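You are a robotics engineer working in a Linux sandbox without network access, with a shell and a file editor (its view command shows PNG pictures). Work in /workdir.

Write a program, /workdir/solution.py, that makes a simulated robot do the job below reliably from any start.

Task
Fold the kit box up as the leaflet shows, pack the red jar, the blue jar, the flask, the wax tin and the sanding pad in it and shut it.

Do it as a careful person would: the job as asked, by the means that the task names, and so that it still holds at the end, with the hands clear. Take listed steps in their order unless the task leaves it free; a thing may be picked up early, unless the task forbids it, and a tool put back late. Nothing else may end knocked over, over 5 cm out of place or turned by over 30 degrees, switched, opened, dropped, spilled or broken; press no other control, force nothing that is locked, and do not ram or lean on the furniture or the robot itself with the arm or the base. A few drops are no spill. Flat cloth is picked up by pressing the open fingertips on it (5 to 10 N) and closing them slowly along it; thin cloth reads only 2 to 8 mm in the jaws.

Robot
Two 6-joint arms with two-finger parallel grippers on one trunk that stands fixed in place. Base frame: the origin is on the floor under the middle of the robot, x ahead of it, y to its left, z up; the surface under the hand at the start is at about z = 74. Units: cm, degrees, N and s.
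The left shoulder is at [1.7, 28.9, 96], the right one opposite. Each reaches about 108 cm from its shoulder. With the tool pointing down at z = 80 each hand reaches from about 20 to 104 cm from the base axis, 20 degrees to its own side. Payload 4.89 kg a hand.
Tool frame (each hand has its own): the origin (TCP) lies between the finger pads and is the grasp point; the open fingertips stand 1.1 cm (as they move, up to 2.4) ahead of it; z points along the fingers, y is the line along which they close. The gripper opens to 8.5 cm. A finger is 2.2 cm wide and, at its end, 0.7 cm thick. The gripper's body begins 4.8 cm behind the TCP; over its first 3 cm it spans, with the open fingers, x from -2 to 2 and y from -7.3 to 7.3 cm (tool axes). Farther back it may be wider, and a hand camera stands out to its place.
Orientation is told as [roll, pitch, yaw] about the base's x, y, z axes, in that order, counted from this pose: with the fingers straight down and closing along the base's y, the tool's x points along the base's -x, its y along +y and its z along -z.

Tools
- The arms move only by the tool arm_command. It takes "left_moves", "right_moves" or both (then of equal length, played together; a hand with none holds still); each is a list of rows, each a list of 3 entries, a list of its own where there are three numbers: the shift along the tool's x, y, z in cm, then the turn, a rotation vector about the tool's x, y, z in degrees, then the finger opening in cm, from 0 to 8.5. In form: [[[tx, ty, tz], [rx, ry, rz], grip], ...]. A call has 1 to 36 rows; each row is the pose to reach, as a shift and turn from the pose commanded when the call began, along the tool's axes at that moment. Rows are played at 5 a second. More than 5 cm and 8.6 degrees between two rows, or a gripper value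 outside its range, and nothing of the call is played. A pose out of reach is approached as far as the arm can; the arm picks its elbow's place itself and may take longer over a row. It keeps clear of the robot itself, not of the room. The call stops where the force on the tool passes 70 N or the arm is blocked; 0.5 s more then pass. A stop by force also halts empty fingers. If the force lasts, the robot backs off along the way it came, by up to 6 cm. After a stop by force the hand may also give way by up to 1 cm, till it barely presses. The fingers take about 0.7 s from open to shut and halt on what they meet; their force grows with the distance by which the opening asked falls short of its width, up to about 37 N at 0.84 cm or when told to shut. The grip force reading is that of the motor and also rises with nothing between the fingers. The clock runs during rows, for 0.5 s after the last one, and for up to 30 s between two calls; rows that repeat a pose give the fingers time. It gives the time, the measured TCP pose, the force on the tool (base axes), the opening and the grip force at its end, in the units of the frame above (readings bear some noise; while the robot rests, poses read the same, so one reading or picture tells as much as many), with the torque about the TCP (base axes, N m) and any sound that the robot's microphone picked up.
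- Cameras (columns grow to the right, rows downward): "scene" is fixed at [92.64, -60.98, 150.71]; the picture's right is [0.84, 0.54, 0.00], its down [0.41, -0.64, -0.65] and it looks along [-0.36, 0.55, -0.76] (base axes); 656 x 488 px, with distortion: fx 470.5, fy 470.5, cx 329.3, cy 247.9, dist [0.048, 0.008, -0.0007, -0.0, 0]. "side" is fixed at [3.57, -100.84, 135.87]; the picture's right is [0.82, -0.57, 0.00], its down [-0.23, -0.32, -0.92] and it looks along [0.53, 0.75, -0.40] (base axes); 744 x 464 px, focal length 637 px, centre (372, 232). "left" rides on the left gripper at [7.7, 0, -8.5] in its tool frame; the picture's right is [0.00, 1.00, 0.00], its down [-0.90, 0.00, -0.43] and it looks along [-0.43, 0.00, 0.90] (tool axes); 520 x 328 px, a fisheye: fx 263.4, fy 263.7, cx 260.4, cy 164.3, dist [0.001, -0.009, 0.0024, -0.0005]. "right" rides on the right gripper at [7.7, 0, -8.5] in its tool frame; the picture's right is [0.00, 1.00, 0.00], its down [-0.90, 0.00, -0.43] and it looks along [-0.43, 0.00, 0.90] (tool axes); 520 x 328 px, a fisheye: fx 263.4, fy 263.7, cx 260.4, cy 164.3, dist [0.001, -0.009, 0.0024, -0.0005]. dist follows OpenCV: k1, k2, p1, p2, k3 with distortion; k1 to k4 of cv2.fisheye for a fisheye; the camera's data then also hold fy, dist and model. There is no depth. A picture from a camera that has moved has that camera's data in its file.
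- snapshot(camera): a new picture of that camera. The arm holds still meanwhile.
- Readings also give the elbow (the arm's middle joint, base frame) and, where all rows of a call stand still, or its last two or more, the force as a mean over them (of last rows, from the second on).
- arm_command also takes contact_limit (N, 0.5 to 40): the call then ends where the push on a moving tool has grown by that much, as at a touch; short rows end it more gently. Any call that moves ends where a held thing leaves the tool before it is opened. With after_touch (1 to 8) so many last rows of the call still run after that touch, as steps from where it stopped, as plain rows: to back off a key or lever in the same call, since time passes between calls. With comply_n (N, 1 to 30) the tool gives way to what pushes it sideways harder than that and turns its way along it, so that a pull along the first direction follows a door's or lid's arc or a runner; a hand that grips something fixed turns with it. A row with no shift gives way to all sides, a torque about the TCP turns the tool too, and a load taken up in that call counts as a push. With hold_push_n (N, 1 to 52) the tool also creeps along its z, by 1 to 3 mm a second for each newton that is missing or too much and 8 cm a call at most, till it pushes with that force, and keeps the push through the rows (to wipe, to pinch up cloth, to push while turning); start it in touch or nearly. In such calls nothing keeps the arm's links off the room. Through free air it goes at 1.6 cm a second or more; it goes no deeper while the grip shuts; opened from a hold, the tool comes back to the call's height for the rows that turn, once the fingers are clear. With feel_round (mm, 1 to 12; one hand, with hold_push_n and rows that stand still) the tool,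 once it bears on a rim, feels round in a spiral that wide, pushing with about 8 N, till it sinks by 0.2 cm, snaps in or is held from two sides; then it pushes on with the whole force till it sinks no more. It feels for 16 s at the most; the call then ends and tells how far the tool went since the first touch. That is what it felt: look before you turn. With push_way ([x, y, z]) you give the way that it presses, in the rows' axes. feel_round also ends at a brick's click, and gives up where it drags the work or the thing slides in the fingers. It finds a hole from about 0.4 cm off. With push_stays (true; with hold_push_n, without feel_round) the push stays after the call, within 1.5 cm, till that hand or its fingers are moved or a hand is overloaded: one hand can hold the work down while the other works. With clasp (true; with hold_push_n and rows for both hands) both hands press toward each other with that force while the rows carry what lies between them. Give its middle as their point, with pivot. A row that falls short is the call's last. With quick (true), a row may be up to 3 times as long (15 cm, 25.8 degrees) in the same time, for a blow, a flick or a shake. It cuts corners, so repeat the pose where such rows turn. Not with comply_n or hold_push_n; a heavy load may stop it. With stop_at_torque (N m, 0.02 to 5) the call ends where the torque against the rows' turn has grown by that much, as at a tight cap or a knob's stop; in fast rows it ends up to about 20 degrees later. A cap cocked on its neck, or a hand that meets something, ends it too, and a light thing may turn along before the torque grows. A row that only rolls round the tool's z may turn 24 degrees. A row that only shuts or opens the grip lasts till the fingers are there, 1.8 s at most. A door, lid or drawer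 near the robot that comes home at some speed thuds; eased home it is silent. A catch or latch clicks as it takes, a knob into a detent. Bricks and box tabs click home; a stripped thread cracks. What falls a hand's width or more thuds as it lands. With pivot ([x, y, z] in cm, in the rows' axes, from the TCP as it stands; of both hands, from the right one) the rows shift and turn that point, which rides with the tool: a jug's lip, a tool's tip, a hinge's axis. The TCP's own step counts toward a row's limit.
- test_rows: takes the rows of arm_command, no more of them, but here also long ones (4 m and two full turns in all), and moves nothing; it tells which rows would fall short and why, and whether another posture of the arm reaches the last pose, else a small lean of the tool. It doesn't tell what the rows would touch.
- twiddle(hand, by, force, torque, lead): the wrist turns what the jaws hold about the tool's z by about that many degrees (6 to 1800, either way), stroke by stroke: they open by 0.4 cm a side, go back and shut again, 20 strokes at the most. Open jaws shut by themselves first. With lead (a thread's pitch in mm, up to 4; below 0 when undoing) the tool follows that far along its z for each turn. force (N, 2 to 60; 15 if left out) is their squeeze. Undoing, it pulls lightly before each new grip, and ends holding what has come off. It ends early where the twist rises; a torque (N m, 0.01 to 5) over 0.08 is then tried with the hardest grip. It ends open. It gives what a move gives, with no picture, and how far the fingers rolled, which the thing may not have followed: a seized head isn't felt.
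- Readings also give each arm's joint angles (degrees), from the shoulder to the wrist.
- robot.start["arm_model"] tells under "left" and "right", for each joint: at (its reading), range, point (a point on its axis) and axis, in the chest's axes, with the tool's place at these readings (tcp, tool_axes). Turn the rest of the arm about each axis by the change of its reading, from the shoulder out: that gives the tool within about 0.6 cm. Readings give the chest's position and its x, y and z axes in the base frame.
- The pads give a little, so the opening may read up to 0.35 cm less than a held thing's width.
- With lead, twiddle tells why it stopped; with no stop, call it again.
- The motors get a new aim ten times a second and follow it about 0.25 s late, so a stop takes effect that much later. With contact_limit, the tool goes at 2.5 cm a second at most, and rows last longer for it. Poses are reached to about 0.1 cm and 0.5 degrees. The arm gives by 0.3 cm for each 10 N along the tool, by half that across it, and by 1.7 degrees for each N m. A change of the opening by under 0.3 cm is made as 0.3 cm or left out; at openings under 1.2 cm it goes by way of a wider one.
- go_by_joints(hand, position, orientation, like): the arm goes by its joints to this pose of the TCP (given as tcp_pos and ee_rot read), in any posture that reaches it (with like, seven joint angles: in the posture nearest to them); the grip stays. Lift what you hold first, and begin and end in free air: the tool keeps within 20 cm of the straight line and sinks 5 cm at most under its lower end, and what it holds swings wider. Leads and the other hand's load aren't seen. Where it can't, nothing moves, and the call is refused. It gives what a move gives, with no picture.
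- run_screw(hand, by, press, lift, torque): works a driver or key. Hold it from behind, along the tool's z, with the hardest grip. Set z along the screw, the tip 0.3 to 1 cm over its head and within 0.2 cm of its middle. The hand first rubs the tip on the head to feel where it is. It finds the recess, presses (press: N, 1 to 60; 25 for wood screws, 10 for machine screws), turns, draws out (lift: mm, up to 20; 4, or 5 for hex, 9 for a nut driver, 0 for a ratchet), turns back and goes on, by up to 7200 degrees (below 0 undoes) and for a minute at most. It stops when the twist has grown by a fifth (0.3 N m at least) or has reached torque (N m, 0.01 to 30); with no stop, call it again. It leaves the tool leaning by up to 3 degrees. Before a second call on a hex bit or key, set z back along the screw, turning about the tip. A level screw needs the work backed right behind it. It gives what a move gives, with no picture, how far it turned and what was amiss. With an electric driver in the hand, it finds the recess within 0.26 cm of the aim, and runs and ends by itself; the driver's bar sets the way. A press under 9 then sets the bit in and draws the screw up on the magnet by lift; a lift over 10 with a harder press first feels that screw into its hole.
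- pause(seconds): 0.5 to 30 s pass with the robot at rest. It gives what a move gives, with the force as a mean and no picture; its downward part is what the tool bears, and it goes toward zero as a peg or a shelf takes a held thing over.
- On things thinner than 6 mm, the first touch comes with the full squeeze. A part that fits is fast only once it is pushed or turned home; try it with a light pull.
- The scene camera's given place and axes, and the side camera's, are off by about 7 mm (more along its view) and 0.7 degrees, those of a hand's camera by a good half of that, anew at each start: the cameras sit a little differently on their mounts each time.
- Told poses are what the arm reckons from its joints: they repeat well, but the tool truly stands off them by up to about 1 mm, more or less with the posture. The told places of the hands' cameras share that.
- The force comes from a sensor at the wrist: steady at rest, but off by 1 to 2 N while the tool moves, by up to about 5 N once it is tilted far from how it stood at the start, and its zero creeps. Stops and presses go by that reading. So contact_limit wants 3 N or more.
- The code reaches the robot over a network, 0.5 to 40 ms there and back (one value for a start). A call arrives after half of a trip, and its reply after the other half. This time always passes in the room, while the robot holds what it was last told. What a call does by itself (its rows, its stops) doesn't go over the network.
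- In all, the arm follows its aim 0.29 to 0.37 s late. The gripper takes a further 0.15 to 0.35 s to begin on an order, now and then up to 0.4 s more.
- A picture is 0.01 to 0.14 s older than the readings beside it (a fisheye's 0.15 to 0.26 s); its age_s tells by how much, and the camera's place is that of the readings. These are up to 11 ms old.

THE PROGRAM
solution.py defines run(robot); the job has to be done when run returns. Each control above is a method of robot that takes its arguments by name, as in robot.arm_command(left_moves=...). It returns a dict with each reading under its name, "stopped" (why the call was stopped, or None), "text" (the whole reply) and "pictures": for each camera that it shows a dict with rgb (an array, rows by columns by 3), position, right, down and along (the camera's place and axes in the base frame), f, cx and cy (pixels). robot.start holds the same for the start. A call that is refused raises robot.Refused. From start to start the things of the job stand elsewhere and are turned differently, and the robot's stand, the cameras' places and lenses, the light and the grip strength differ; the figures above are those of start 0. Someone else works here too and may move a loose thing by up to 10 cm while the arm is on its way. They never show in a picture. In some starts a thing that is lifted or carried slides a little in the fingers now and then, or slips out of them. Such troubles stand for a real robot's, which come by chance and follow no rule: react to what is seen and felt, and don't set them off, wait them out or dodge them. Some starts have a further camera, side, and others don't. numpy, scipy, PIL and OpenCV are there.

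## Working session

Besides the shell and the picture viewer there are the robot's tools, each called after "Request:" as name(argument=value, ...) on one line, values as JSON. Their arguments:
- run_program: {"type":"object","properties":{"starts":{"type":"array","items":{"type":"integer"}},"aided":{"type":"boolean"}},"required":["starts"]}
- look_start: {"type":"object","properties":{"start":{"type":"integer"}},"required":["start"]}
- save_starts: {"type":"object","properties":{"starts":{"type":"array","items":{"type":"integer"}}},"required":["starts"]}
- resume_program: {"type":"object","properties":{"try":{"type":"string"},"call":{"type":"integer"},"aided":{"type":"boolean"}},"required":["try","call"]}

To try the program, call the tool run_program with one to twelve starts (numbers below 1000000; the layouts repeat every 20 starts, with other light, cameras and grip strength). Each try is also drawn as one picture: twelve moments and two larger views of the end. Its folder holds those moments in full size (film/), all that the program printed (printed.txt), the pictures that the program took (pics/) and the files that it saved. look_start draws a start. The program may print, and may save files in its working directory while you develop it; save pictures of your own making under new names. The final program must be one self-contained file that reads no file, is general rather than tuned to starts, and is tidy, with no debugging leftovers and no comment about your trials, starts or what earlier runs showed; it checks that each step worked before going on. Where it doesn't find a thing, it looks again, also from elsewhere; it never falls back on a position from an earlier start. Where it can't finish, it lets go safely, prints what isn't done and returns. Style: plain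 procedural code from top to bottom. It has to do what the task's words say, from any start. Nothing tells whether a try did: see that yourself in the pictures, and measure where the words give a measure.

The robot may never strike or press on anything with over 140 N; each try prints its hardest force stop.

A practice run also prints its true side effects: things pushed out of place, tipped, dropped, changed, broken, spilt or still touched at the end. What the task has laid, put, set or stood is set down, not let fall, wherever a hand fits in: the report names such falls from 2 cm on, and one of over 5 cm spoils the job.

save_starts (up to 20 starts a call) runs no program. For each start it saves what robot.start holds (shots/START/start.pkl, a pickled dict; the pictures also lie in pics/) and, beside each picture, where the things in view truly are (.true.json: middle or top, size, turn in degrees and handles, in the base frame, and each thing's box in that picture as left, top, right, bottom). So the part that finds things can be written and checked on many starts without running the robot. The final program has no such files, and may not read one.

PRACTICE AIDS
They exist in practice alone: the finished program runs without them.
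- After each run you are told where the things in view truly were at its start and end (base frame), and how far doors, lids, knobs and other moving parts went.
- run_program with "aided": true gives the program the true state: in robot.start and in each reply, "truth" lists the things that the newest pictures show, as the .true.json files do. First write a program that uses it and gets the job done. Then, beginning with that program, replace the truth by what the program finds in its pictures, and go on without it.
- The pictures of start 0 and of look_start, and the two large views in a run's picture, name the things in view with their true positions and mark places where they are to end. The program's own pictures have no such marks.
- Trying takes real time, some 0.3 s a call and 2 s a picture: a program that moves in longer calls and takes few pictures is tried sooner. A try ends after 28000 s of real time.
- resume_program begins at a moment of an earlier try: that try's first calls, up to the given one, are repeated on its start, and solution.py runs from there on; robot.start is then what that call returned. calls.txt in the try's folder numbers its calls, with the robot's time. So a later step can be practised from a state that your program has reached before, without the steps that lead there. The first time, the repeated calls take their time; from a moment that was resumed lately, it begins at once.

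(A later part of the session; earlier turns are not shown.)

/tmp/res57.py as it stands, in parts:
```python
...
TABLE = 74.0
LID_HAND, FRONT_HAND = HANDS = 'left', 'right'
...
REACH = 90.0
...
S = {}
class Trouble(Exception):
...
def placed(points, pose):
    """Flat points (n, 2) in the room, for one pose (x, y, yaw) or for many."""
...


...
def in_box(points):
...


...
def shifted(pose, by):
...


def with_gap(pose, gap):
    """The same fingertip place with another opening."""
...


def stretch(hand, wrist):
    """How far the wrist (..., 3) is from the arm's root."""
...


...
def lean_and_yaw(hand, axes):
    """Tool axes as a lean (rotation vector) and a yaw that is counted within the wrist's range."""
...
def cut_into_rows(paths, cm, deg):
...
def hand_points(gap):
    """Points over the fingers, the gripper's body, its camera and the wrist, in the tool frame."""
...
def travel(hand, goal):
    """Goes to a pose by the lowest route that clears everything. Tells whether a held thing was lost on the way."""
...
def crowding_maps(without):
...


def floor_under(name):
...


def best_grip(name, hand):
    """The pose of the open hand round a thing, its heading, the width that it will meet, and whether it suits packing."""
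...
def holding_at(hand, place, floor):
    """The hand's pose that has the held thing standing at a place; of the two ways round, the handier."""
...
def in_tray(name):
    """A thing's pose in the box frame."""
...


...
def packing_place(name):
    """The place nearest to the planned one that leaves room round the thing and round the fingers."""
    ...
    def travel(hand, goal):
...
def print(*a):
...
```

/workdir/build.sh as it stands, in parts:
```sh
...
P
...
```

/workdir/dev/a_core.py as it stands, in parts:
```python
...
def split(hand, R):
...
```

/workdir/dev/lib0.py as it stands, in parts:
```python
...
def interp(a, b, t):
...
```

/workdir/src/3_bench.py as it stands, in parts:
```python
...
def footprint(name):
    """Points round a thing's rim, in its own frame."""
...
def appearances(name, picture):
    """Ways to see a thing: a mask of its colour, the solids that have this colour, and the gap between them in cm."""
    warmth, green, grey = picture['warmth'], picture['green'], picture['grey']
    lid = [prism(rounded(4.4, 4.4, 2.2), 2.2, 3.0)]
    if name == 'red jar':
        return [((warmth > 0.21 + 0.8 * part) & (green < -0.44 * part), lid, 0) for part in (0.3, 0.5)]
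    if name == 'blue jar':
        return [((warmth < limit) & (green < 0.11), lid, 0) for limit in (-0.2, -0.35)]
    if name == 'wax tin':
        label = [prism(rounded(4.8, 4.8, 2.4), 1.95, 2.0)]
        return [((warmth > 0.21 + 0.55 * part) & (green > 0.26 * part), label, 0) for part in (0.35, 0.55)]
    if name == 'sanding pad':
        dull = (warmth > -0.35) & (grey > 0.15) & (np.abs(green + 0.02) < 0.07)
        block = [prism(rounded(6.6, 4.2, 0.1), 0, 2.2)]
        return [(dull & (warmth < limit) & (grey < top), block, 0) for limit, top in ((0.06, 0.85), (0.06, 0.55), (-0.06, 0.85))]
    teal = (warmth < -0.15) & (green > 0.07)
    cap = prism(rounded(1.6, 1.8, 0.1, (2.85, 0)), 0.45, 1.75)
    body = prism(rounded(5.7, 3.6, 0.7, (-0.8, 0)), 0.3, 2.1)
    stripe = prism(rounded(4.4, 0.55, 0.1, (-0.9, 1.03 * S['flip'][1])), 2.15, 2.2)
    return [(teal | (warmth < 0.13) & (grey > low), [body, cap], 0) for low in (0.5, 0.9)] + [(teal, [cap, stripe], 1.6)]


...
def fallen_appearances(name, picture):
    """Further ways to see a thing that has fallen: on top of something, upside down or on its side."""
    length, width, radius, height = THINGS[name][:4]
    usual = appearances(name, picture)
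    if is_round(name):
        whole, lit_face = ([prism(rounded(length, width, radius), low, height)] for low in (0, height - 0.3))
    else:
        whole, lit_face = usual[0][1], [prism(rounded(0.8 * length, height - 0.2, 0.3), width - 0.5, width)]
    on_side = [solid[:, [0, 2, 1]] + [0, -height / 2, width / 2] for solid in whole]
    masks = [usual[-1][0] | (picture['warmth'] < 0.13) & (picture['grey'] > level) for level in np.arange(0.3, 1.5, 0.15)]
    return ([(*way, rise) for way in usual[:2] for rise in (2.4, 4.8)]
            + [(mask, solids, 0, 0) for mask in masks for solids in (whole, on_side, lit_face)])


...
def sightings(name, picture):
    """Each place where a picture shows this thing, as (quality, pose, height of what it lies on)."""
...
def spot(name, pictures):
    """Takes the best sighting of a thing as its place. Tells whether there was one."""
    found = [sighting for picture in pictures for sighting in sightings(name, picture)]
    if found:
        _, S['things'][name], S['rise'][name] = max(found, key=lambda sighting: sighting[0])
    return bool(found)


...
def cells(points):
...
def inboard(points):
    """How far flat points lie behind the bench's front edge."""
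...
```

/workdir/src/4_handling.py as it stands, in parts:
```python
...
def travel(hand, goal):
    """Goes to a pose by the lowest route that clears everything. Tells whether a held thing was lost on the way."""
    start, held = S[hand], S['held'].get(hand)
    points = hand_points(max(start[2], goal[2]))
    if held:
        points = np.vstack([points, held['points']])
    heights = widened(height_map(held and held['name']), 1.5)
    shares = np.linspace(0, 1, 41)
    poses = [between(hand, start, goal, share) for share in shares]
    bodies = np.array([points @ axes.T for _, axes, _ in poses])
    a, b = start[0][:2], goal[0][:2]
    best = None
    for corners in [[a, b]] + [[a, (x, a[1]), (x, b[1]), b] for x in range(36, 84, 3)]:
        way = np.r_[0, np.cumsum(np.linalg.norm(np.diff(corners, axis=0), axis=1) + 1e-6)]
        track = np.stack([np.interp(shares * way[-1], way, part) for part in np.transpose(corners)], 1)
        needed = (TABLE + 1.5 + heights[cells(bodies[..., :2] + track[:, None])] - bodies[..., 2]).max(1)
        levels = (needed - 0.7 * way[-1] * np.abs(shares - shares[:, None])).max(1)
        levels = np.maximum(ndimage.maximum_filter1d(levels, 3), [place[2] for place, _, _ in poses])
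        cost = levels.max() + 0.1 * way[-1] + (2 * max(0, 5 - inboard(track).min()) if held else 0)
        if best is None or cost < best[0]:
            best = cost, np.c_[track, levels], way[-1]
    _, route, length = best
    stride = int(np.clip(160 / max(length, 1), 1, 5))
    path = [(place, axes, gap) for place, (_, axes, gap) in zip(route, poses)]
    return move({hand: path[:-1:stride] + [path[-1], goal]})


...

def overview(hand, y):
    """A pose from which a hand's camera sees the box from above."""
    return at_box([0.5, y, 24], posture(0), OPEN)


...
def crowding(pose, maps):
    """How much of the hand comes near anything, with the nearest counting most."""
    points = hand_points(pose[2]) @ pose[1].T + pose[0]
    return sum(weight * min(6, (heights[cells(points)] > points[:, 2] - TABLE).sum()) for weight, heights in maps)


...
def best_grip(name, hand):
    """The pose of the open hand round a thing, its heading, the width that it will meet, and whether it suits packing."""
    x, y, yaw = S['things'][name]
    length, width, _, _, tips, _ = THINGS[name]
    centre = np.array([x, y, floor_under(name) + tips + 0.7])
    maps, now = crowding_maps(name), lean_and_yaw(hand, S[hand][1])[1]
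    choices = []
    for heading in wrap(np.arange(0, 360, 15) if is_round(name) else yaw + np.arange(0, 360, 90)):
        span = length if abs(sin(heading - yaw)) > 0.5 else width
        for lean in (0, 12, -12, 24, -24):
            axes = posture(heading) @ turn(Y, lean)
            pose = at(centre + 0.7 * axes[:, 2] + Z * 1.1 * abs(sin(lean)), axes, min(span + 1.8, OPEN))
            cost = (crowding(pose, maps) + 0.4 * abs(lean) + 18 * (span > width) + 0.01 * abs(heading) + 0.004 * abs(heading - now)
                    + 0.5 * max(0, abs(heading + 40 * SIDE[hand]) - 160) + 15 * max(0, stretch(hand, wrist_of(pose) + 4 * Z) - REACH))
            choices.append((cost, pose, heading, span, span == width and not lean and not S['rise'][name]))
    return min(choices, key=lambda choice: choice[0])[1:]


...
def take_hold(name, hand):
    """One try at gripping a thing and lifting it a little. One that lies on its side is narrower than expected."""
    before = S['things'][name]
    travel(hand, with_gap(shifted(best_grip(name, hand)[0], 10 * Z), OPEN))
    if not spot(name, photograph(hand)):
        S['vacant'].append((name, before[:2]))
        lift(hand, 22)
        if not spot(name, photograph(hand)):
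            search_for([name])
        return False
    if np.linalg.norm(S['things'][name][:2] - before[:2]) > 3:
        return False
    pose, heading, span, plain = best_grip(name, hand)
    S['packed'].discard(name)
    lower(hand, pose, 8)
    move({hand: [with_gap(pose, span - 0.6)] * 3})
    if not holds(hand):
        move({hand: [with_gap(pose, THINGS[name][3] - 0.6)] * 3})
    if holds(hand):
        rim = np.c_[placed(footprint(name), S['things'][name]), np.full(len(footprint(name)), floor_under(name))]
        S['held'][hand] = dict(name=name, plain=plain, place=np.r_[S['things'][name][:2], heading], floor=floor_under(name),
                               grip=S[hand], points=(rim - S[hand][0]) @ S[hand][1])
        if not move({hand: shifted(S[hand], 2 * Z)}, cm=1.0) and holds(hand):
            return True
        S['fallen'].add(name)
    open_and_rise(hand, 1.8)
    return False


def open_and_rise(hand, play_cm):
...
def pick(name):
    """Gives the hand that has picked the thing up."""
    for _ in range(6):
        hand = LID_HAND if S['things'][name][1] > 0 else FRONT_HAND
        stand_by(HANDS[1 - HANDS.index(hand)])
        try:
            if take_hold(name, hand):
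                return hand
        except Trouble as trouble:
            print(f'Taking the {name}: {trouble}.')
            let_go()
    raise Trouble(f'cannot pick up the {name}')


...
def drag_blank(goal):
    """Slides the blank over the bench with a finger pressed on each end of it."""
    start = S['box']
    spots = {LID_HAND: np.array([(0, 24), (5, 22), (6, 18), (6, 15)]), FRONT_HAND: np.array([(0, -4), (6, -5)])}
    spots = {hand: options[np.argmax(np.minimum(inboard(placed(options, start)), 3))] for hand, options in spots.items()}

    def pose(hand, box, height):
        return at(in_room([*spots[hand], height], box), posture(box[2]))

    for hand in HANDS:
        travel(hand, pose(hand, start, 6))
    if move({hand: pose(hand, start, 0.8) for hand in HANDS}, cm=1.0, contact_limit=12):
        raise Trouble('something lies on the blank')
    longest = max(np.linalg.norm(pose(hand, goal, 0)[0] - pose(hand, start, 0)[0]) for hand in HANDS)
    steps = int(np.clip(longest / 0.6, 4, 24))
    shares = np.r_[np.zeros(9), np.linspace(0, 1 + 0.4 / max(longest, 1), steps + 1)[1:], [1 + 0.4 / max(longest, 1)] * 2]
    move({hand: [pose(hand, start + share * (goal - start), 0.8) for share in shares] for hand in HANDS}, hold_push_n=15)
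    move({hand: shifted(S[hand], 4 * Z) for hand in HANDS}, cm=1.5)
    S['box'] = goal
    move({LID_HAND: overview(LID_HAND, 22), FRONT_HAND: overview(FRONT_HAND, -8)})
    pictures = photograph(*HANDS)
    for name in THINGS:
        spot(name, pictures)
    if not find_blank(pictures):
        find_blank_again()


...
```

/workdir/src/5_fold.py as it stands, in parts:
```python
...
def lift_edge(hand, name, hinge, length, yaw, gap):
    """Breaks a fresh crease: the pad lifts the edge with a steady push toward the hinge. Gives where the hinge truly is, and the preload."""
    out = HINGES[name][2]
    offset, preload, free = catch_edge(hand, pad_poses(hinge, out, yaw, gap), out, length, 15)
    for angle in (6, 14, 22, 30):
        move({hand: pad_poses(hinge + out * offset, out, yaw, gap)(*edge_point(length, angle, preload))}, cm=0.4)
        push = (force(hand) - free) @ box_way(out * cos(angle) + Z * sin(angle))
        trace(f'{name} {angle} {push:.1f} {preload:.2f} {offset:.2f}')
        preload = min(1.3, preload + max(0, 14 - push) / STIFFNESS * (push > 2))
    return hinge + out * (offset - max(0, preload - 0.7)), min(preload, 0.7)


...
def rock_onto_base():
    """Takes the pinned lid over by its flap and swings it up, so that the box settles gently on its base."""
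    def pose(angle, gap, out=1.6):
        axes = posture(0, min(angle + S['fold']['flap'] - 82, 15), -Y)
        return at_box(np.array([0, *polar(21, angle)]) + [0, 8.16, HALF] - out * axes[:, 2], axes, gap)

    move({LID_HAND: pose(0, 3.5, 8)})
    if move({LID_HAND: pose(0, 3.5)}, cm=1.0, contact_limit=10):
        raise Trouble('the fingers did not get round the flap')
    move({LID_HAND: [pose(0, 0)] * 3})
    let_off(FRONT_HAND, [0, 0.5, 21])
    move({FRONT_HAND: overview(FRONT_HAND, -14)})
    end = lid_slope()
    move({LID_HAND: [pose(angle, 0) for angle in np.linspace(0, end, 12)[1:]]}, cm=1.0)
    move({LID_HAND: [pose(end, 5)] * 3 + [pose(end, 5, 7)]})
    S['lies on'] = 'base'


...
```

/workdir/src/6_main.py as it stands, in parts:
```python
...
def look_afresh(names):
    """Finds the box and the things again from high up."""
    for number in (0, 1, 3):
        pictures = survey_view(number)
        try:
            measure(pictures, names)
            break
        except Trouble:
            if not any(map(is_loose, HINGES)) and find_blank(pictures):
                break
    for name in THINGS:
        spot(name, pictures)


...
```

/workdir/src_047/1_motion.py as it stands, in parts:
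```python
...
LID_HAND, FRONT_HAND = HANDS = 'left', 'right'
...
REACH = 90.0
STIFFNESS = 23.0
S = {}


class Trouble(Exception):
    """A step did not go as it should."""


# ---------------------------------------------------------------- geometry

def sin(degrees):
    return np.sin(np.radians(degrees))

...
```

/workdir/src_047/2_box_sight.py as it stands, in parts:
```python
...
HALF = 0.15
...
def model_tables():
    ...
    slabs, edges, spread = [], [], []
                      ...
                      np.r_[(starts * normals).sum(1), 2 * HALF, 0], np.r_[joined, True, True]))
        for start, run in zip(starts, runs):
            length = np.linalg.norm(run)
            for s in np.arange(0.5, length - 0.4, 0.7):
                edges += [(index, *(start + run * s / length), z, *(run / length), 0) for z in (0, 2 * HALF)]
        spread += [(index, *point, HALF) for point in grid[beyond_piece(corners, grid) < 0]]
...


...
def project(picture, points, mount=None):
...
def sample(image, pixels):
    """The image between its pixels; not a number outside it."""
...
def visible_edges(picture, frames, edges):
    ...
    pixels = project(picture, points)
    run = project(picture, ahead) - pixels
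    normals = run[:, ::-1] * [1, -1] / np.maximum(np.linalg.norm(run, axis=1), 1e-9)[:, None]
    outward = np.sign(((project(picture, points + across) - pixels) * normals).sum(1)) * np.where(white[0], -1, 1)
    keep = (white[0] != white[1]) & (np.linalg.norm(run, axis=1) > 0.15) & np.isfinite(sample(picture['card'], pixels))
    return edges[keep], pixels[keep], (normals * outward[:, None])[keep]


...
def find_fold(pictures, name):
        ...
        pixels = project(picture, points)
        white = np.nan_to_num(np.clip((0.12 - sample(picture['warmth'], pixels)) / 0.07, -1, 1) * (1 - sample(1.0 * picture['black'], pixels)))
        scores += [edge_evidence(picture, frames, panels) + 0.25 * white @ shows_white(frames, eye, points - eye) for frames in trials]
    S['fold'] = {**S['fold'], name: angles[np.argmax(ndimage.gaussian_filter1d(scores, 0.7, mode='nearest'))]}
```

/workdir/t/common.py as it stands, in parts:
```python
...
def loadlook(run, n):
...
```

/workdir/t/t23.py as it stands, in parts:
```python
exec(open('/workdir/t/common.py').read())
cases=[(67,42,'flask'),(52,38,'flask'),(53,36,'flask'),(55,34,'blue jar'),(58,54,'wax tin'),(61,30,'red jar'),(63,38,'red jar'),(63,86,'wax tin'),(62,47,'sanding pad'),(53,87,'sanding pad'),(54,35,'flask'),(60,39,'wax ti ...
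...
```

```bash
cd /workdir && cat > t/t26.py <<'E'
exec(open('/workdir/t/common.py').read())
st=pickle.load(open(glob.glob('/workdir/runs/050_start64/state_pack_box_*.pkl')[0],'rb'))
d=loadlook('050_start64',37); S.update(room=st['room'],heights=st['heights'])
name,hand='wax tin','left'
print(S['things'][name],S['box'],S['edge'],S['flip'])
spot(name,d['P'])
pose,heading,span,plain=best_grip(name,hand)
S[hand]=with_gap(pose,span-0.6)
rim = np.c_[placed(footprint(name), S['things'][name]), np.full(len(footprint(name)), floor_under(name))]
S['held'][hand] = dict(name=name, plain=plain, place=np.r_[S['things'][name][:2], heading], floor=floor_under(name), grip=S[hand], points=(rim - S[hand][0]) @ S[hand][1])
S[hand]=shifted(S[hand],2*Z)
goal=shifted(holding_at(hand,packing_place(name),0.3),7.5*Z)
def move(paths,**k):
    rows=cut_into_rows(paths,4.5,8.3)[hand]
    for i,r in enumerate(rows):
        if i%3==2 or i==len(rows)-1: print(i+1,r[0].round(1),round(lean_and_yaw(hand,r[1])[1]))
travel(hand,goal)
E
python3 t/t26.py; ls runs/050_start64 | grep -v look; python3 - <<'E'
import pickle
d=pickle.load(open('/workdir/shots/0/start.pkl','rb')) if __import__('os').path.exists('/workdir/shots/0/start.pkl') else None
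print(d['arm_model']['left'] if d else '')
E
```

```text
[58.87 32.8   0.  ] [ 64.38 -11.5    6.31] (np.float64(44.75), np.float64(0.010000000000000286)) [1. 1. 1.]
3 [63.4 32.7 80.1] 0
6 [70.1 32.7 80.6] -1
9 [76.8 32.7 79.8] -1
12 [81.  30.2 80.2] -1
15 [81.  23.5 80.7] -2
18 [81.  16.8 84.4] -2
21 [81.  10.1 84.4] -2
24 [81.   3.3 83.2] -3
27 [81.  -3.4 82.4] -3
30 [ 81.  -10.1  82.9] -3
33 [ 76.6 -12.4  83.9] -4
36 [ 69.9 -12.4  83.9] -4
39 [ 63.2 -12.4  84.2] -4
42 [ 58.7 -12.4  84.4] -5
calls.txt
film
film.png
log.txt
pics
printed.txt
solution.py
state_build_wall_224.pkl
state_fold_lid_449.pkl
state_pack_box_569.pkl
state_raise_sides_23.pkl
state_raise_wall_384.pkl
state_shut_box_787.pkl
{'at': [18.25, 12.81, 0.0, 99.04, 111.92, 90.03, 18.26], 'range': [[-170.0, 170.0], [-95.0, 112.0], [0.0, 0.0], [2.0, 164.0], [-66.0, 273.0], [-170.0, 170.0], [-175.0, 175.0]], 'point': [[6.0, 42.0, 0.0], [1.68, 28.89, 0.0], [1.68, 28.89, 0.0], [14.73, 38.38, 41.44], [49.28, 26.99, 26.85], [45.31, 14.93, 26.85], [54.82, 11.8, 16.86]], 'axis': [[0.0, 0.0, -1.0], [0.3132, 0.9497, 0.0], [0.0, 0.0, 0.0], [0.3132, 0.9497, 0.0], [-0.3132, -0.9497, 0.0], [0.9497, -0.3132, 0.0012], [-0.0013, -0.0002, 1.0]], 'slides': [False, False, False, False, False, False, False], 'tcp': [54.83, 11.8, 2.66], 'tool_axes': [[-1.0, -0.0002, -0.0013], [-0.0002, 1.0, 0.0002], [0.0013, 0.0002, -1.0]]}
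```

```bash
cd /workdir && python3 - <<'E'
def sub(path, old, new):
    s=open(path).read(); assert s.count(old)==1,(old,s.count(old)); open(path,'w').write(s.replace(old,new))
B='src/3_bench.py'; H='src/4_handling.py'; M='src/6_main.py'
sub(B,'''    masks = [usual[-1][0] | (picture['warmth'] < 0.13) & (picture['grey'] > level) for level in np.arange(0.3, 1.5, 0.15)]
''','''    if name == 'sanding pad':
        masks = [way[0] for way in usual]
    else:
        masks = [usual[-1][0] | (picture['warmth'] < 0.13) & (picture['grey'] > level) for level in np.arange(0.3, 1.5, 0.15)]
''')
sub(B,'''    found = [sighting for picture in pictures for sighting in sightings(name, picture)]''',
      '''    found = [sighting for picture in pictures for sighting in sightings(name, picture) if sighting[0] > 0.2]''')
sub(H,'''        S['fallen'].add(name)
    open_and_rise(hand, 1.8)
''','''        S['fallen'].add(name)
    else:
        S['vacant'].append((name, S['things'][name][:2]))
    open_and_rise(hand, 1.8)
''')
sub(H,'''    for _ in range(6):
        hand = LID_HAND if''','''    for _ in range(8):
        hand = LID_HAND if''')
sub(H,'''        cost = levels.max() + 0.1 * way[-1] + (2 * max(0, 5 - inboard(track).min()) if held else 0)
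''','''        cost = (levels.max() + 0.1 * way[-1] + (2 * max(0, 5 - inboard(track).min()) if held else 0)
                + 4 * max(0, stretch(hand, np.c_[track, levels + 24.2]).max() - REACH))
''')
sub(M,'''    """Finds the box and the things again from high up."""
''','''    """Finds the box and the things again from high up."""
    S['vacant'] = []
''')
E
python3 t/t26.py; python3 t/t23.py 0 2 8 9
```

```text
[58.87 32.8   0.  ] [ 64.38 -11.5    6.31] (np.float64(44.75), np.float64(0.010000000000000286)) [1. 1. 1.]
3 [52.3 32.7 79.2] 0
6 [48.  27.  80.1] -1
9 [48.  16.9 84.2] -2
12 [48.   6.9 86. ] -3
15 [48.  -3.1 82.7] -3
18 [ 48.7 -12.4  83.9] -4
21 [ 58.7 -12.4  84.4] -5
22 [ 58.7 -12.4  84.4] -5
0 67 flask 90 0.5(81) - 0.5(77) 0.5(75) 0.4(70) 0.5(76) 0.5(68) 0.6(75) 1.3s
2 53 flask 90 - 0.3(86) 1.0(82) - 1.1(77) - - 1.1(69) 1.4s
8 62 sanding pad 31 - - 2.4(74) 0.6^4(84) 0.6(81) 0.6^4(82) 0.7(79) 0.6^4(83) 0.4s
9 53 sanding pad 31 2.3(78) - 0.8(83) - 0.9(82) - 1.0(82) - 0.4s
```

```bash
cd /workdir && cat > t/mkstate.py <<'E'
import pickle,sys,glob
run,n=sys.argv[1],int(sys.argv[2]); name=sys.argv[3]
d=pickle.load(open(f'/workdir/runs/{run}/look{n:03d}.pkl','rb'))
st=pickle.load(open(sorted(glob.glob(f'/workdir/runs/{run}/state_pack_box_*.pkl'))[0],'rb'))
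S=d['S']; S.update(room=st['room'],heights=st['heights'])
S.setdefault('fallen',{name}); S.setdefault('rise',{})
S.setdefault('packed',set(sys.argv[4:]))
f=f"/workdir/runs/{run}/state_pack_box_{d['time']:.0f}.pkl"
pickle.dump(S,open(f,'wb')); print(f)
E
f=$(python3 t/mkstate.py 050_start67 42 flask); ./build.sh 'OVERRIDE=0' $f
```

```text
382 742.6 s pause

383 742.6 s snapshot
```

Request:
resume_program(try="050_start67", call=383, aided=true)

```text
start 67: the program ran to its end; ended at 1228 s after 258 calls; force stops 0; side effects: none; picture: runs/051_start67/film.png
truly, at the start (base frame, cm): kit box middle [70.9, 10.2, 74.1], turned 171.0 degrees; red jar middle [56.7, -26.3, 75.5], turned -143.0 degrees; kit box inside top [70.9, 10.1, 74.3], turned 171.0 degrees; blue jar middle [68.8, -29.6, 75.5], turned 160.0 degrees; flask middle [85.2, -30.9, 75.1], turned -137.0 degrees; wax tin middle [54.4, 21.3, 75.0], turned -173.0 degrees; sanding pad middle [66.8, 42.7, 75.1], turned 109.0 degrees; kit box right front ear middle [60.4, 22.8, 74.1], turned to -0.0 degrees (shut 90.0, open 0.0); kit box right side middle [58.6, 12.2, 74.1], turned to 0.0 degrees (shut 90.0, open 0.0); kit box right back ear middle [56.9, 1.6, 74.1], turned to 0.0 degrees (shut 90.0, open 0.0); kit box lid flap middle [65.8, -20.6, 74.1], turned to 0.0 degrees (shut 90.0, open 0.0); kit box front wall middle [72.7, 21.0, 74.1], turned to -0.0 degrees (shut 90.0, open 0.0); kit box wall top middle [73.1, 24.1, 74.1], turned to -0.0 degrees (shut 90.0, open 0.0); kit box right lid wing middle [56.2, -9.3, 74.1], turned to 0.0 degrees (shut 90.0, open 0.0); kit box inner wall middle [73.6, 27.1, 74.1], turned to -0.0 degrees (shut 90.0, open 0.0); kit box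 lid middle [67.4, -10.8, 74.1], turned to 0.0 degrees (shut 90.0, open 0.0)
truly, at the end (base frame, cm): kit box middle [69.1, 5.6, 74.1], turned 172.0 degrees; red jar middle [68.0, 9.9, 75.8], turned -130.0 degrees; kit box inside top [69.0, 5.5, 74.3], turned 172.0 degrees; blue jar middle [73.5, 1.2, 75.8], turned 115.0 degrees; flask middle [73.4, 6.8, 76.1], turned -144.0 degrees; wax tin middle [63.4, 6.3, 75.3], turned -170.0 degrees; sanding pad middle [67.2, 1.0, 75.4], turned 175.0 degrees; acorn finial middle [76.5, -71.2, 94.7], turned -90.0 degrees; scrap tray middle [76.5, -53.0, 75.6], turned -90.0 degrees; kit box right front ear middle [63.6, 14.4, 76.9], turned to 89.6 degrees (shut 90.0, open 0.0); kit box wall top middle [70.2, 13.4, 79.6], turned to 91.3 degrees (shut 90.0, open 0.0); yellow dish middle [57.5, 72.0, 74.7], turned -90.0 degrees; kit box front wall middle [70.2, 13.7, 76.9], turned to 89.5 degrees (shut 90.0, open 0.0); kit box inner wall middle [70.1, 13.0, 76.9], turned to 87.9 degrees (shut 90.0, open 0.0); kit box lid flap middle [70.1, 12.7, 76.7], turned to 87.9 degrees (shut 90.0, open 0.0)
truly, parts that move: kit box right front ear turns from 90 (shut) to 0 (open) degrees: -0 at the start, -57.9 to 151.6 on the way, 89.6 at the end; kit box right side turns from 90 (shut) to 0 (open) degrees: 0 at the start, 0 to 154.7 on the way, 89.9 at the end; kit box right back ear turns from 90 (shut) to 0 (open) degrees: 0 at the start, -57.9 to 152.1 on the way, 89.6 at the end; kit box lid flap turns from 90 (shut) to 0 (open) degrees: 0 at the start, -11.3 to 109.2 on the way, 87.9 at the end; kit box front wall turns from 90 (shut) to 0 (open) degrees: -0 at the start, -0 to 90.5 on the way, 89.5 at the end; kit box wall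 top turns from 90 (shut) to 0 (open) degrees: -0 at the start, -0 to 97.6 on the way, 91.3 at the end; kit box right lid wing turns from 90 (shut) to 0 (open) degrees: 0 at the start, 0 to 164.8 on the way, 95.4 at the end; kit box inner wall turns from 90 (shut) to 0 (open) degrees: -0 at the start, -0 to 108.9 on the way, 87.9 at the end
ething is in the way of the fingers ['[-9.91 49.09 29.99] F[ 0.2 -0.   0.6]', '[ 5.58 -4.04  8
Taking the flask: something is in the way of the fingers.
t850 take_hold TROUBLE something is in the way of the fingers ['[-9.8  49.07 29.92] F[-0.1 -0.2  0.3]', '[ 5.62 -4.15  8
Taking the flask: something is in the way of the fingers.
t865 take_hold TROUBLE something is in the way of the fingers ['[-9.81 49.08 29.92] F[-0.1 -0.5  0.1]', '[ 5.57 -4.23  8
Taking the flask: something is in the way of the fingers.
t880 take_hold TROUBLE something is in the way of the fingers ['[-9.81 49.07 29.93] F[-0.2 -0.1  0.5]', '[ 5.58 -4.26  8
Taking the flask: something is in the way of the fingers.
t882 pack TROUBLE cannot pick up the flask ['[-9.8  49.07 29.92] F[-0.1 -0.1  0. ]', '[ 5.52 -4.36 24.02] F[ 0.   0.3 -0
Trying to pack the box: cannot pick up the flask.
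t910 take_hold TROUBLE something is in the way of the fingers ['[-9.8  49.43 30.  ] F[-0.8  0.1 -0.1]', '[ 5.53 -3.98  8
Taking the flask: something is in the way of the fingers.
t924 take_hold TROUBLE something is in the way of the fingers ['[-9.81 49.43 30.  ] F[-0.3 -0.1  0.3]', '[ 5.57 -3.99  8
Taking the flask: something is in the way of the fingers.
t939 take_hold TROUBLE something is in the way of the fingers ['[-9.8  49.43 30.  ] F[ 0.  -0.   0.2]', '[ 5.59 -3.98  8
Taking the flask: something is in the way of the fingers.
t953 take_hold TROUBLE something is in the way of the fingers ['[-9.81 49.43 30.  ] F[-0.5 -0.1 -0.2]', '[ 5.6  -4.04  8
Taking the flask: something is in the way of the fingers.
t968 take_hold TROUBLE something is in the way of the fingers ['[-9.81 49.43 30.  ] F[-0.5  0.5  0.5]', '[ 5.59 -3.98  8
Taking the flask: something is in the way of the fingers.
t982 take_hold TROUBLE something is in the way of the fingers ['[-9.8  49.43 30.  ] F[-0.2  0.1  0.3]', '[ 5.62 -4.1   8
Taking the flask: something is in the way of the fingers.
t998 take_hold TROUBLE something is in the way of the fingers ['[-9.81 49.43 30.01] F[-0.3  0.2  0.4]', '[ 5.58 -4.03  8
Taking the flask: something is in the way of the fingers.
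t1012 take_hold TROUBLE something is in the way of the fingers ['[-9.82 49.42 30.  ] F[-0.6  0.4  0.7]', '[ 5.6  -4.07  
Taking the flask: something is in the way of the fingers.
t1015 pack TROUBLE cannot pick up the flask ['[-9.8  49.43 30.  ] F[-0.5  0.7  0.2]', '[ 5.57 -4.19 23.9 ] F[-0.2 -0.1 -
Trying to pack the box: cannot pick up the flask.
The box is folded, packed and shut.
```

```bash
cd /workdir; grep -v '^Taking' runs/051_start67/log.txt | cut -c1-170 | sed -n '1,6p;20,40p'; cat > t/t27.py <<'E'
exec(open('/workdir/t/common.py').read())
st=pickle.load(open(sorted(glob.glob('/workdir/runs/050_start67/state_pack_box_*.pkl'))[0],'rb'))
for n in (3,6):
    d=loadlook('051_start67',n); S.update(room=st['room'],heights=st['heights'])
    name,hand='flask','right'
    spot(name,d['P']); print(in_tray(name), in_box(np.array(d['true']['flask']['centre'])*S['flip']), d['true']['flask']['yaw'],S['things'][name])
    pose,heading,span,plain=best_grip(name,hand)
    print(heading,span,plain,np.degrees(lean_and_yaw(hand,pose[1])[0]),[min(99,(h[cells(p)]>p[:,2]-TABLE).sum()) for w,h in crowding_maps(name) for p in [hand_points(pose[2])@pose[1].T+pose[0]]])
    P=hand_points(pose[2])@pose[1].T+pose[0]; Q=in_box(P); print(Q[(Q[:,2]<6.3)&((Q[:,1]<-7.2)|(Q[:,0]>9.4))].round(1))
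E
python3 t/t27.py
```

```text
  t747 look1 err [-0.02 -0.05  0.37] 
t766 take_hold flask right False plain None rise 0 gap 8.52
t789 take_hold TROUBLE something is in the way of the fingers ['[-9.9  49.09 30.  ] F[-0.6  0.1  0.6]', '[ 5.54 -3.98  8.93] F[-0.3  0.2 -0.8]'] box [68.9 -5.2  8. ] tilt
t804 take_hold TROUBLE something is in the way of the fingers ['[-9.91 49.09 29.99] F[ 0.2 -0.   0.6]', '[ 5.58 -4.04  8.88] F[-0.2  0.6 -0.6]'] box [68.9 -5.3  8. ] tilt
t810 take_hold flask right False plain None rise 0 gap 8.52
t829 take_hold flask right False plain None rise 0 gap 8.52
t998 take_hold TROUBLE something is in the way of the fingers ['[-9.81 49.43 30.01] F[-0.3  0.2  0.4]', '[ 5.58 -4.03  8.92] F[-0.4 -0.4 -1.1]'] box [69.  -5.5  8. ] tilt
t1012 take_hold TROUBLE something is in the way of the fingers ['[-9.82 49.42 30.  ] F[-0.6  0.4  0.7]', '[ 5.6  -4.07  8.88] F[-0.4 -0.2 -1.1]'] box [69.  -5.5  8. ] til
t1015 pack TROUBLE cannot pick up the flask ['[-9.8  49.43 30.  ] F[-0.5  0.7  0.2]', '[ 5.57 -4.19 23.9 ] F[-0.2 -0.1 -0.9]'] box [69.  -5.5  8. ] tilt 0 back=32 fbe=85 
Trying to pack the box: cannot pick up the flask.
  t1020 look24 err [-0.01 -0.05  0.28] back:30/32
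  t1027 look25 err [-0.02 -0.03  0.34] back:32/32
t1046 take_hold flask right True plain False rise 0 gap 2.19
t1058 set_down right True [ 82. -33.   0.]
  t1061 look27 err [-0.07  0.04  0.31] 
t1078 take_hold flask right True plain True rise 0 gap 2.19
t1090 set_down right True [ 73.71  -7.06 -35.69]
  t1094 look29 err [-0.09  0.03  0.3 ] 
t1094 pack flask [  4.5   -2.28 -44.  ] err [ 0.39 -0.37] z 2.1 tilt 90 yaw 0
t1108 take_hold wax tin right True plain True rise 0 gap 5.29
t1119 set_down right True [63.26 -6.22 -2.7 ]
  t1123 look31 err [-0.06  0.04  0.22] 
t1123 pack wax tin [ -5.7    0.08 -11.  ] err [-0.02 -0.  ] z 1.3 tilt 0
t1138 take_hold sanding pad right True plain True rise 0 gap 4.2
t1151 set_down right True [67.17 -0.89  5.22]
  t1155 look33 err [-0.05  0.03  0.4 ] 
t1155 pack sanding pad [-1.1   4.78 -3.  ] err [-0.03 -0.01] z 1.4 tilt 0 yaw 0
[ 4.34 -2.37 -8.37] [ 5.13 -3.73  2.1 ] -145.0 [73.52 -6.86  0.  ]
0.0 3.6 True [ 0. -0.  0.] [np.int64(9), np.int64(16), np.int64(33), np.int64(54)]
[[ 4.9 -8.3  5.1]
 [ 3.5 -8.1  5.1]
 [ 2.1 -7.9  5.1]
 [ 5.  -7.6  5.1]
 [ 3.6 -7.4  5.1]]
[  5.63  -4.   134.63] [ 5.21 -3.85  2.1 ] -145.0 [ 75.03  -8.29 143.  ]
-37.0 3.6 True [ 0. -0.  0.] [np.int64(13), np.int64(28), np.int64(48), np.int64(81)]
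[[ 3.6 -7.5  4.7]
 [ 3.6 -7.5  0.9]
 [ 3.8 -7.3  4.7]
 [ 3.8 -7.3  0.9]
 [ 2.5 -9.1  5.1]
 [ 1.5 -8.1  5.1]
 [ 3.  -8.5  5.1]
 [ 2.  -7.5  5.1]
 [ 3.6 -8.   5.1]
 [ 4.1 -7.5  5.1]
 [ 9.7 -2.   5.1]
 [10.2 -1.4  5.1]
 [10.7 -0.9  5.1]
 [ 9.8  0.1  5.1]]
```

```bash
cd /workdir && python3 - <<'E'
def sub(path, old, new):
    s=open(path).read(); assert s.count(old)==1,(old,s.count(old)); open(path,'w').write(s.replace(old,new))
H='src/4_handling.py'
sub(H,'''    return sum(weight * min(6, (heights[cells(points)] > points[:, 2] - TABLE).sum()) for weight, heights in maps)
''','''    return sum(weight * np.interp((heights[cells(points)] > points[:, 2] - TABLE).sum(), [0, 6, 60], [0, 6, 12])
               for weight, heights in maps)
''')
sub(H,'''            cost = (crowding(pose, maps) + 0.4 * abs(lean) + 18 * (span > width) + 0.01 * abs(heading) + 0.004 * abs(heading - now)
                    + 0.5''','''            failures = sum(np.abs(axes.T @ other).diagonal().min() > 0.99 for other in S['blocked'])
            cost = (crowding(pose, maps) + 0.4 * abs(lean) + 18 * (span > width) + 12 * failures
                    + 0.01 * abs(heading) + 0.004 * abs(heading - now)
                    + 0.5''')
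sub(H,'''    """Gives the hand that has picked the thing up."""
''','''    """Gives the hand that has picked the thing up. A grip that met something is not the first choice next time."""
    S['blocked'] = []
''')
sub(H,'''            print(f'Taking the {name}: {trouble}.')
''','''            print(f'Taking the {name}: {trouble}.')
            S['blocked'].append(S[hand][1])
''')
s=open('t/t27.py').read()
s=s.replace("for n in (3,6):","for n in (6,):").replace("    pose,heading,span,plain=best_grip(name,hand)\n    print(heading","    S['blocked']=[]\n    for k in range(6):\n      pose,heading,span,plain=best_grip(name,hand); S['blocked'].append(pose[1])\n      print(heading")
s=s[:s.index("    P=hand_points")]
open('t/t27.py','w').write(s)
E
python3 t/t27.py | sed 's/np.int64//g'; sed -n '/^def best_grip/,/^def holds/p' src/4_handling.py
```

```text
[  5.63  -4.   134.63] [ 5.21 -3.85  2.1 ] -145.0 [ 75.03  -8.29 143.  ]
-37.0 3.6 False [-14.44 -19.17   0.  ] [(4), (10), (28), (62)]
-37.0 3.6 True [ 0. -0.  0.] [(13), (28), (48), (81)]
-37.0 3.6 False [-7.22 -9.58  0.  ] [(8), (20), (42), (76)]
-37.0 3.6 False [-14.44 -19.17   0.  ] [(4), (10), (28), (62)]
-37.0 3.6 False [ 7.22  9.58 -0.  ] [(16), (41), (55), (85)]
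-37.0 3.6 True [ 0. -0.  0.] [(13), (28), (48), (81)]
def best_grip(name, hand):
    """The pose of the open hand round a thing, its heading, the width that it will meet, and whether it suits packing."""
    x, y, yaw = S['things'][name]
    length, width, _, _, tips, _ = THINGS[name]
    centre = np.array([x, y, floor_under(name) + tips + 0.7])
    maps, now = crowding_maps(name), lean_and_yaw(hand, S[hand][1])[1]
    choices = []
    for heading in wrap(np.arange(0, 360, 15) if is_round(name) else yaw + np.arange(0, 360, 90)):
        span = length if abs(sin(heading - yaw)) > 0.5 else width
        for lean in (0, 12, -12, 24, -24):
            axes = posture(heading) @ turn(Y, lean)
            pose = at(centre + 0.7 * axes[:, 2] + Z * 1.1 * abs(sin(lean)), axes, min(span + 1.8, OPEN))
            failures = sum(np.abs(axes.T @ other).diagonal().min() > 0.99 for other in S['blocked'])
            cost = (crowding(pose, maps) + 0.4 * abs(lean) + 18 * (span > width) + 12 * failures
                    + 0.01 * abs(heading) + 0.004 * abs(heading - now)
                    + 0.5 * max(0, abs(heading + 40 * SIDE[hand]) - 160) + 15 * max(0, stretch(hand, wrist_of(pose) + 4 * Z) - REACH))
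            choices.append((cost, pose, heading, span, span == width and not lean and not S['rise'][name]))
    return min(choices, key=lambda choice: choice[0])[1:]


def holds(hand):
```

```bash
cd /workdir && ./build.sh 'OVERRIDE=0' && python3 t/mock.py 0 | tail -2; ./build.sh && cat > t/lint.py <<'E'
import ast,sys,builtins,re
src=open('/workdir/solution.py').read(); T=ast.parse(src)
loads={n.id for n in ast.walk(T) if isinstance(n,ast.Name) and isinstance(n.ctx,ast.Load)}
top=set()
for n in T.body:
    if isinstance(n,(ast.FunctionDef,ast.ClassDef)): top.add(n.name)
    elif isinstance(n,ast.Assign): top|={x.id for t in n.targets for x in ast.walk(t) if isinstance(x,ast.Name)}
    elif isinstance(n,(ast.Import,ast.ImportFrom)): top|={(a.asname or a.name) for a in n.names}
print('unused top:',top-loads)
for f in T.body:
    if not isinstance(f,ast.FunctionDef): continue
    L={n.id for n in ast.walk(f) if isinstance(n,ast.Name) and isinstance(n.ctx,ast.Load)}
    St={n.id for n in ast.walk(f) if isinstance(n,ast.Name) and isinstance(n.ctx,ast.Store)}|{a.arg for n in ast.walk(f) if isinstance(n,ast.arguments) for a in n.args+([n.vararg] if n.vararg else [])+([n.kwarg] if n.kwarg else [])}|{n.name for n in ast.walk(f) if isinstance(n,(ast.FunctionDef,ast.ExceptHandler)) and n is not f and n.name}
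    if St-L-{'_'}: print(f.name,'unused',St-L-{'_'})
    if L-St-top-set(dir(builtins)): print(f.name,'undefined',L-St-top-set(dir(builtins)))
    if St&top: print(f.name,'shadows',St&top)
print('lines',src.count('\n'),'longest',max(map(len,src.split('\n'))), 'over 140:',[i+1 for i,l in enumerate(src.split('\n')) if len(l)>140])
print(sorted(set(re.findall(r"S\['([a-z ]+)'\]",src))))
E
python3 t/lint.py; grep -n '^ *#\|  # ' solution.py | grep -v -- '-----'; grep -n -i 'truth\|debug\|trial\|open(\|pickle\|start [0-9]' solution.py
```

```text
The box is folded, packed and shut.
602.5999999999999 284
unused top: set()
model_tables shadows {'run'}
visible_edges shadows {'run'}
overview unused {'hand'}
lines 1845 longest 143 over 140: [525, 1280]
['blocked', 'box', 'clicks', 'edge', 'fallen', 'flip', 'fold', 'heights', 'held', 'lies on', 'locked', 'mount', 'packed', 'reply', 'rise', 'robot', 'room', 'things', 'vacant', 'wood']
542:# name: length, width, corner radius, height, height of the fingertips in the grip, place in the box (x, y, yaw)
516:    trials = [panel_frames(S['box'], {**S['fold'], name: angle}) for angle in angles]
517:    panels = np.flatnonzero(np.abs(trials[0][0] - trials[-1][0]).max((1, 2)) > 0.1)
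518:    swept = np.vstack([on_panels(frames, SPREAD[np.isin(SPREAD[:, 0], panels)]) for frames in trials[::3]])
526:        scores += [edge_evidence(picture, frames, panels) + 0.25 * white @ shows_white(frames, eye, points - eye) for frames in trials]
```

```bash
cd /workdir && python3 - <<'E'
import re
def sub(path, old, new, n=1):
    s=open(path).read(); assert s.count(old)==n,(old,s.count(old)); open(path,'w').write(s.replace(old,new))
A='src/1_motion.py'; V='src/2_box_sight.py'; H='src/4_handling.py'; F='src/5_fold.py'
sub(H,"def overview(hand, y):","def overview(y):")
sub(H,"overview(LID_HAND, 22), FRONT_HAND: overview(FRONT_HAND, -8)","overview(22), FRONT_HAND: overview(-8)")
sub(F,"overview(hand, y)","overview(y)")
sub(F,"overview(FRONT_HAND, -14)","overview(-14)")
sub(V,'''        for start, run in zip(starts, runs):
            length = np.linalg.norm(run)
            for s in np.arange(0.5, length - 0.4, 0.7):
                edges += [(index, *(start + run * s / length), z, *(run / length), 0) for z in (0, 2 * HALF)]''',
'''        for start, side in zip(starts, runs):
            length = np.linalg.norm(side)
            for s in np.arange(0.5, length - 0.4, 0.7):
                edges += [(index, *(start + side * s / length), z, *(side / length), 0) for z in (0, 2 * HALF)]''')
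sub(V,'''    run = project(picture, ahead) - pixels
    normals = run[:, ::-1] * [1, -1] / np.maximum(np.linalg.norm(run, axis=1), 1e-9)[:, None]''','''    runs = project(picture, ahead) - pixels
    normals = runs[:, ::-1] * [1, -1] / np.maximum(np.linalg.norm(runs, axis=1), 1e-9)[:, None]''')
sub(V,"(np.linalg.norm(run, axis=1) > 0.15)","(np.linalg.norm(runs, axis=1) > 0.15)")
s=open(V).read().replace('trials','shapes'); open(V,'w').write(s)
sub(V,'''        white = np.nan_to_num(np.clip((0.12 - sample(picture['warmth'], pixels)) / 0.07, -1, 1) * (1 - sample(1.0 * picture['black'], pixels)))
''','''        white = np.clip((0.12 - sample(picture['warmth'], pixels)) / 0.07, -1, 1)
        white = np.nan_to_num(white * (1 - sample(1.0 * picture['black'], pixels)))
''')
sub(F,'''    """Breaks a fresh crease: the pad lifts the edge with a steady push toward the hinge. Gives where the hinge truly is, and the preload."""''',
'''    """Breaks a fresh crease: the pad lifts the edge with a steady push toward the hinge. Gives the true hinge and the preload."""''')
sub(A,'''STIFFNESS = 23.0
S = {}
''','''STIFFNESS = 23.0

# What is known at the moment:
#   robot, reply, flip, left, right   the robot, its last readings, the mirroring and each hand's commanded pose
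#   mount, wood                       for each hand's camera: how it sits, and the bench's colour in it
#   edge, room, heights               the bench's front edge, and maps of the distance to obstacles and of their height
#   box, fold, lies on                the box's pose (x, y, yaw), the angle of each fold, the panel that is on the bench
#   clicks, locked                    the tabs heard to click home, and the folds that they hold
#   things, rise, held, packed        each thing's pose and the height of what it lies on; those in a hand and in the box
#   fallen, vacant, blocked           things that slipped, places where one was sought in vain, grips that met something
S = {}
''')
E
./build.sh 'OVERRIDE=0' && python3 t/mock.py 0 | tail -2; ./build.sh && python3 t/lint.py && rm -rf src_052 && cp -r src src_052 && md5sum solution.py
```

```text
The box is folded, packed and shut.
602.5999999999999 284
unused top: {'run'}
lines 1855 longest 139 over 140: []
['blocked', 'box', 'clicks', 'edge', 'fallen', 'flip', 'fold', 'heights', 'held', 'lies on', 'locked', 'mount', 'packed', 'reply', 'rise', 'robot', 'room', 'things', 'vacant', 'wood']
92542133bce560dfef62b24b4df8a861  solution.py
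```

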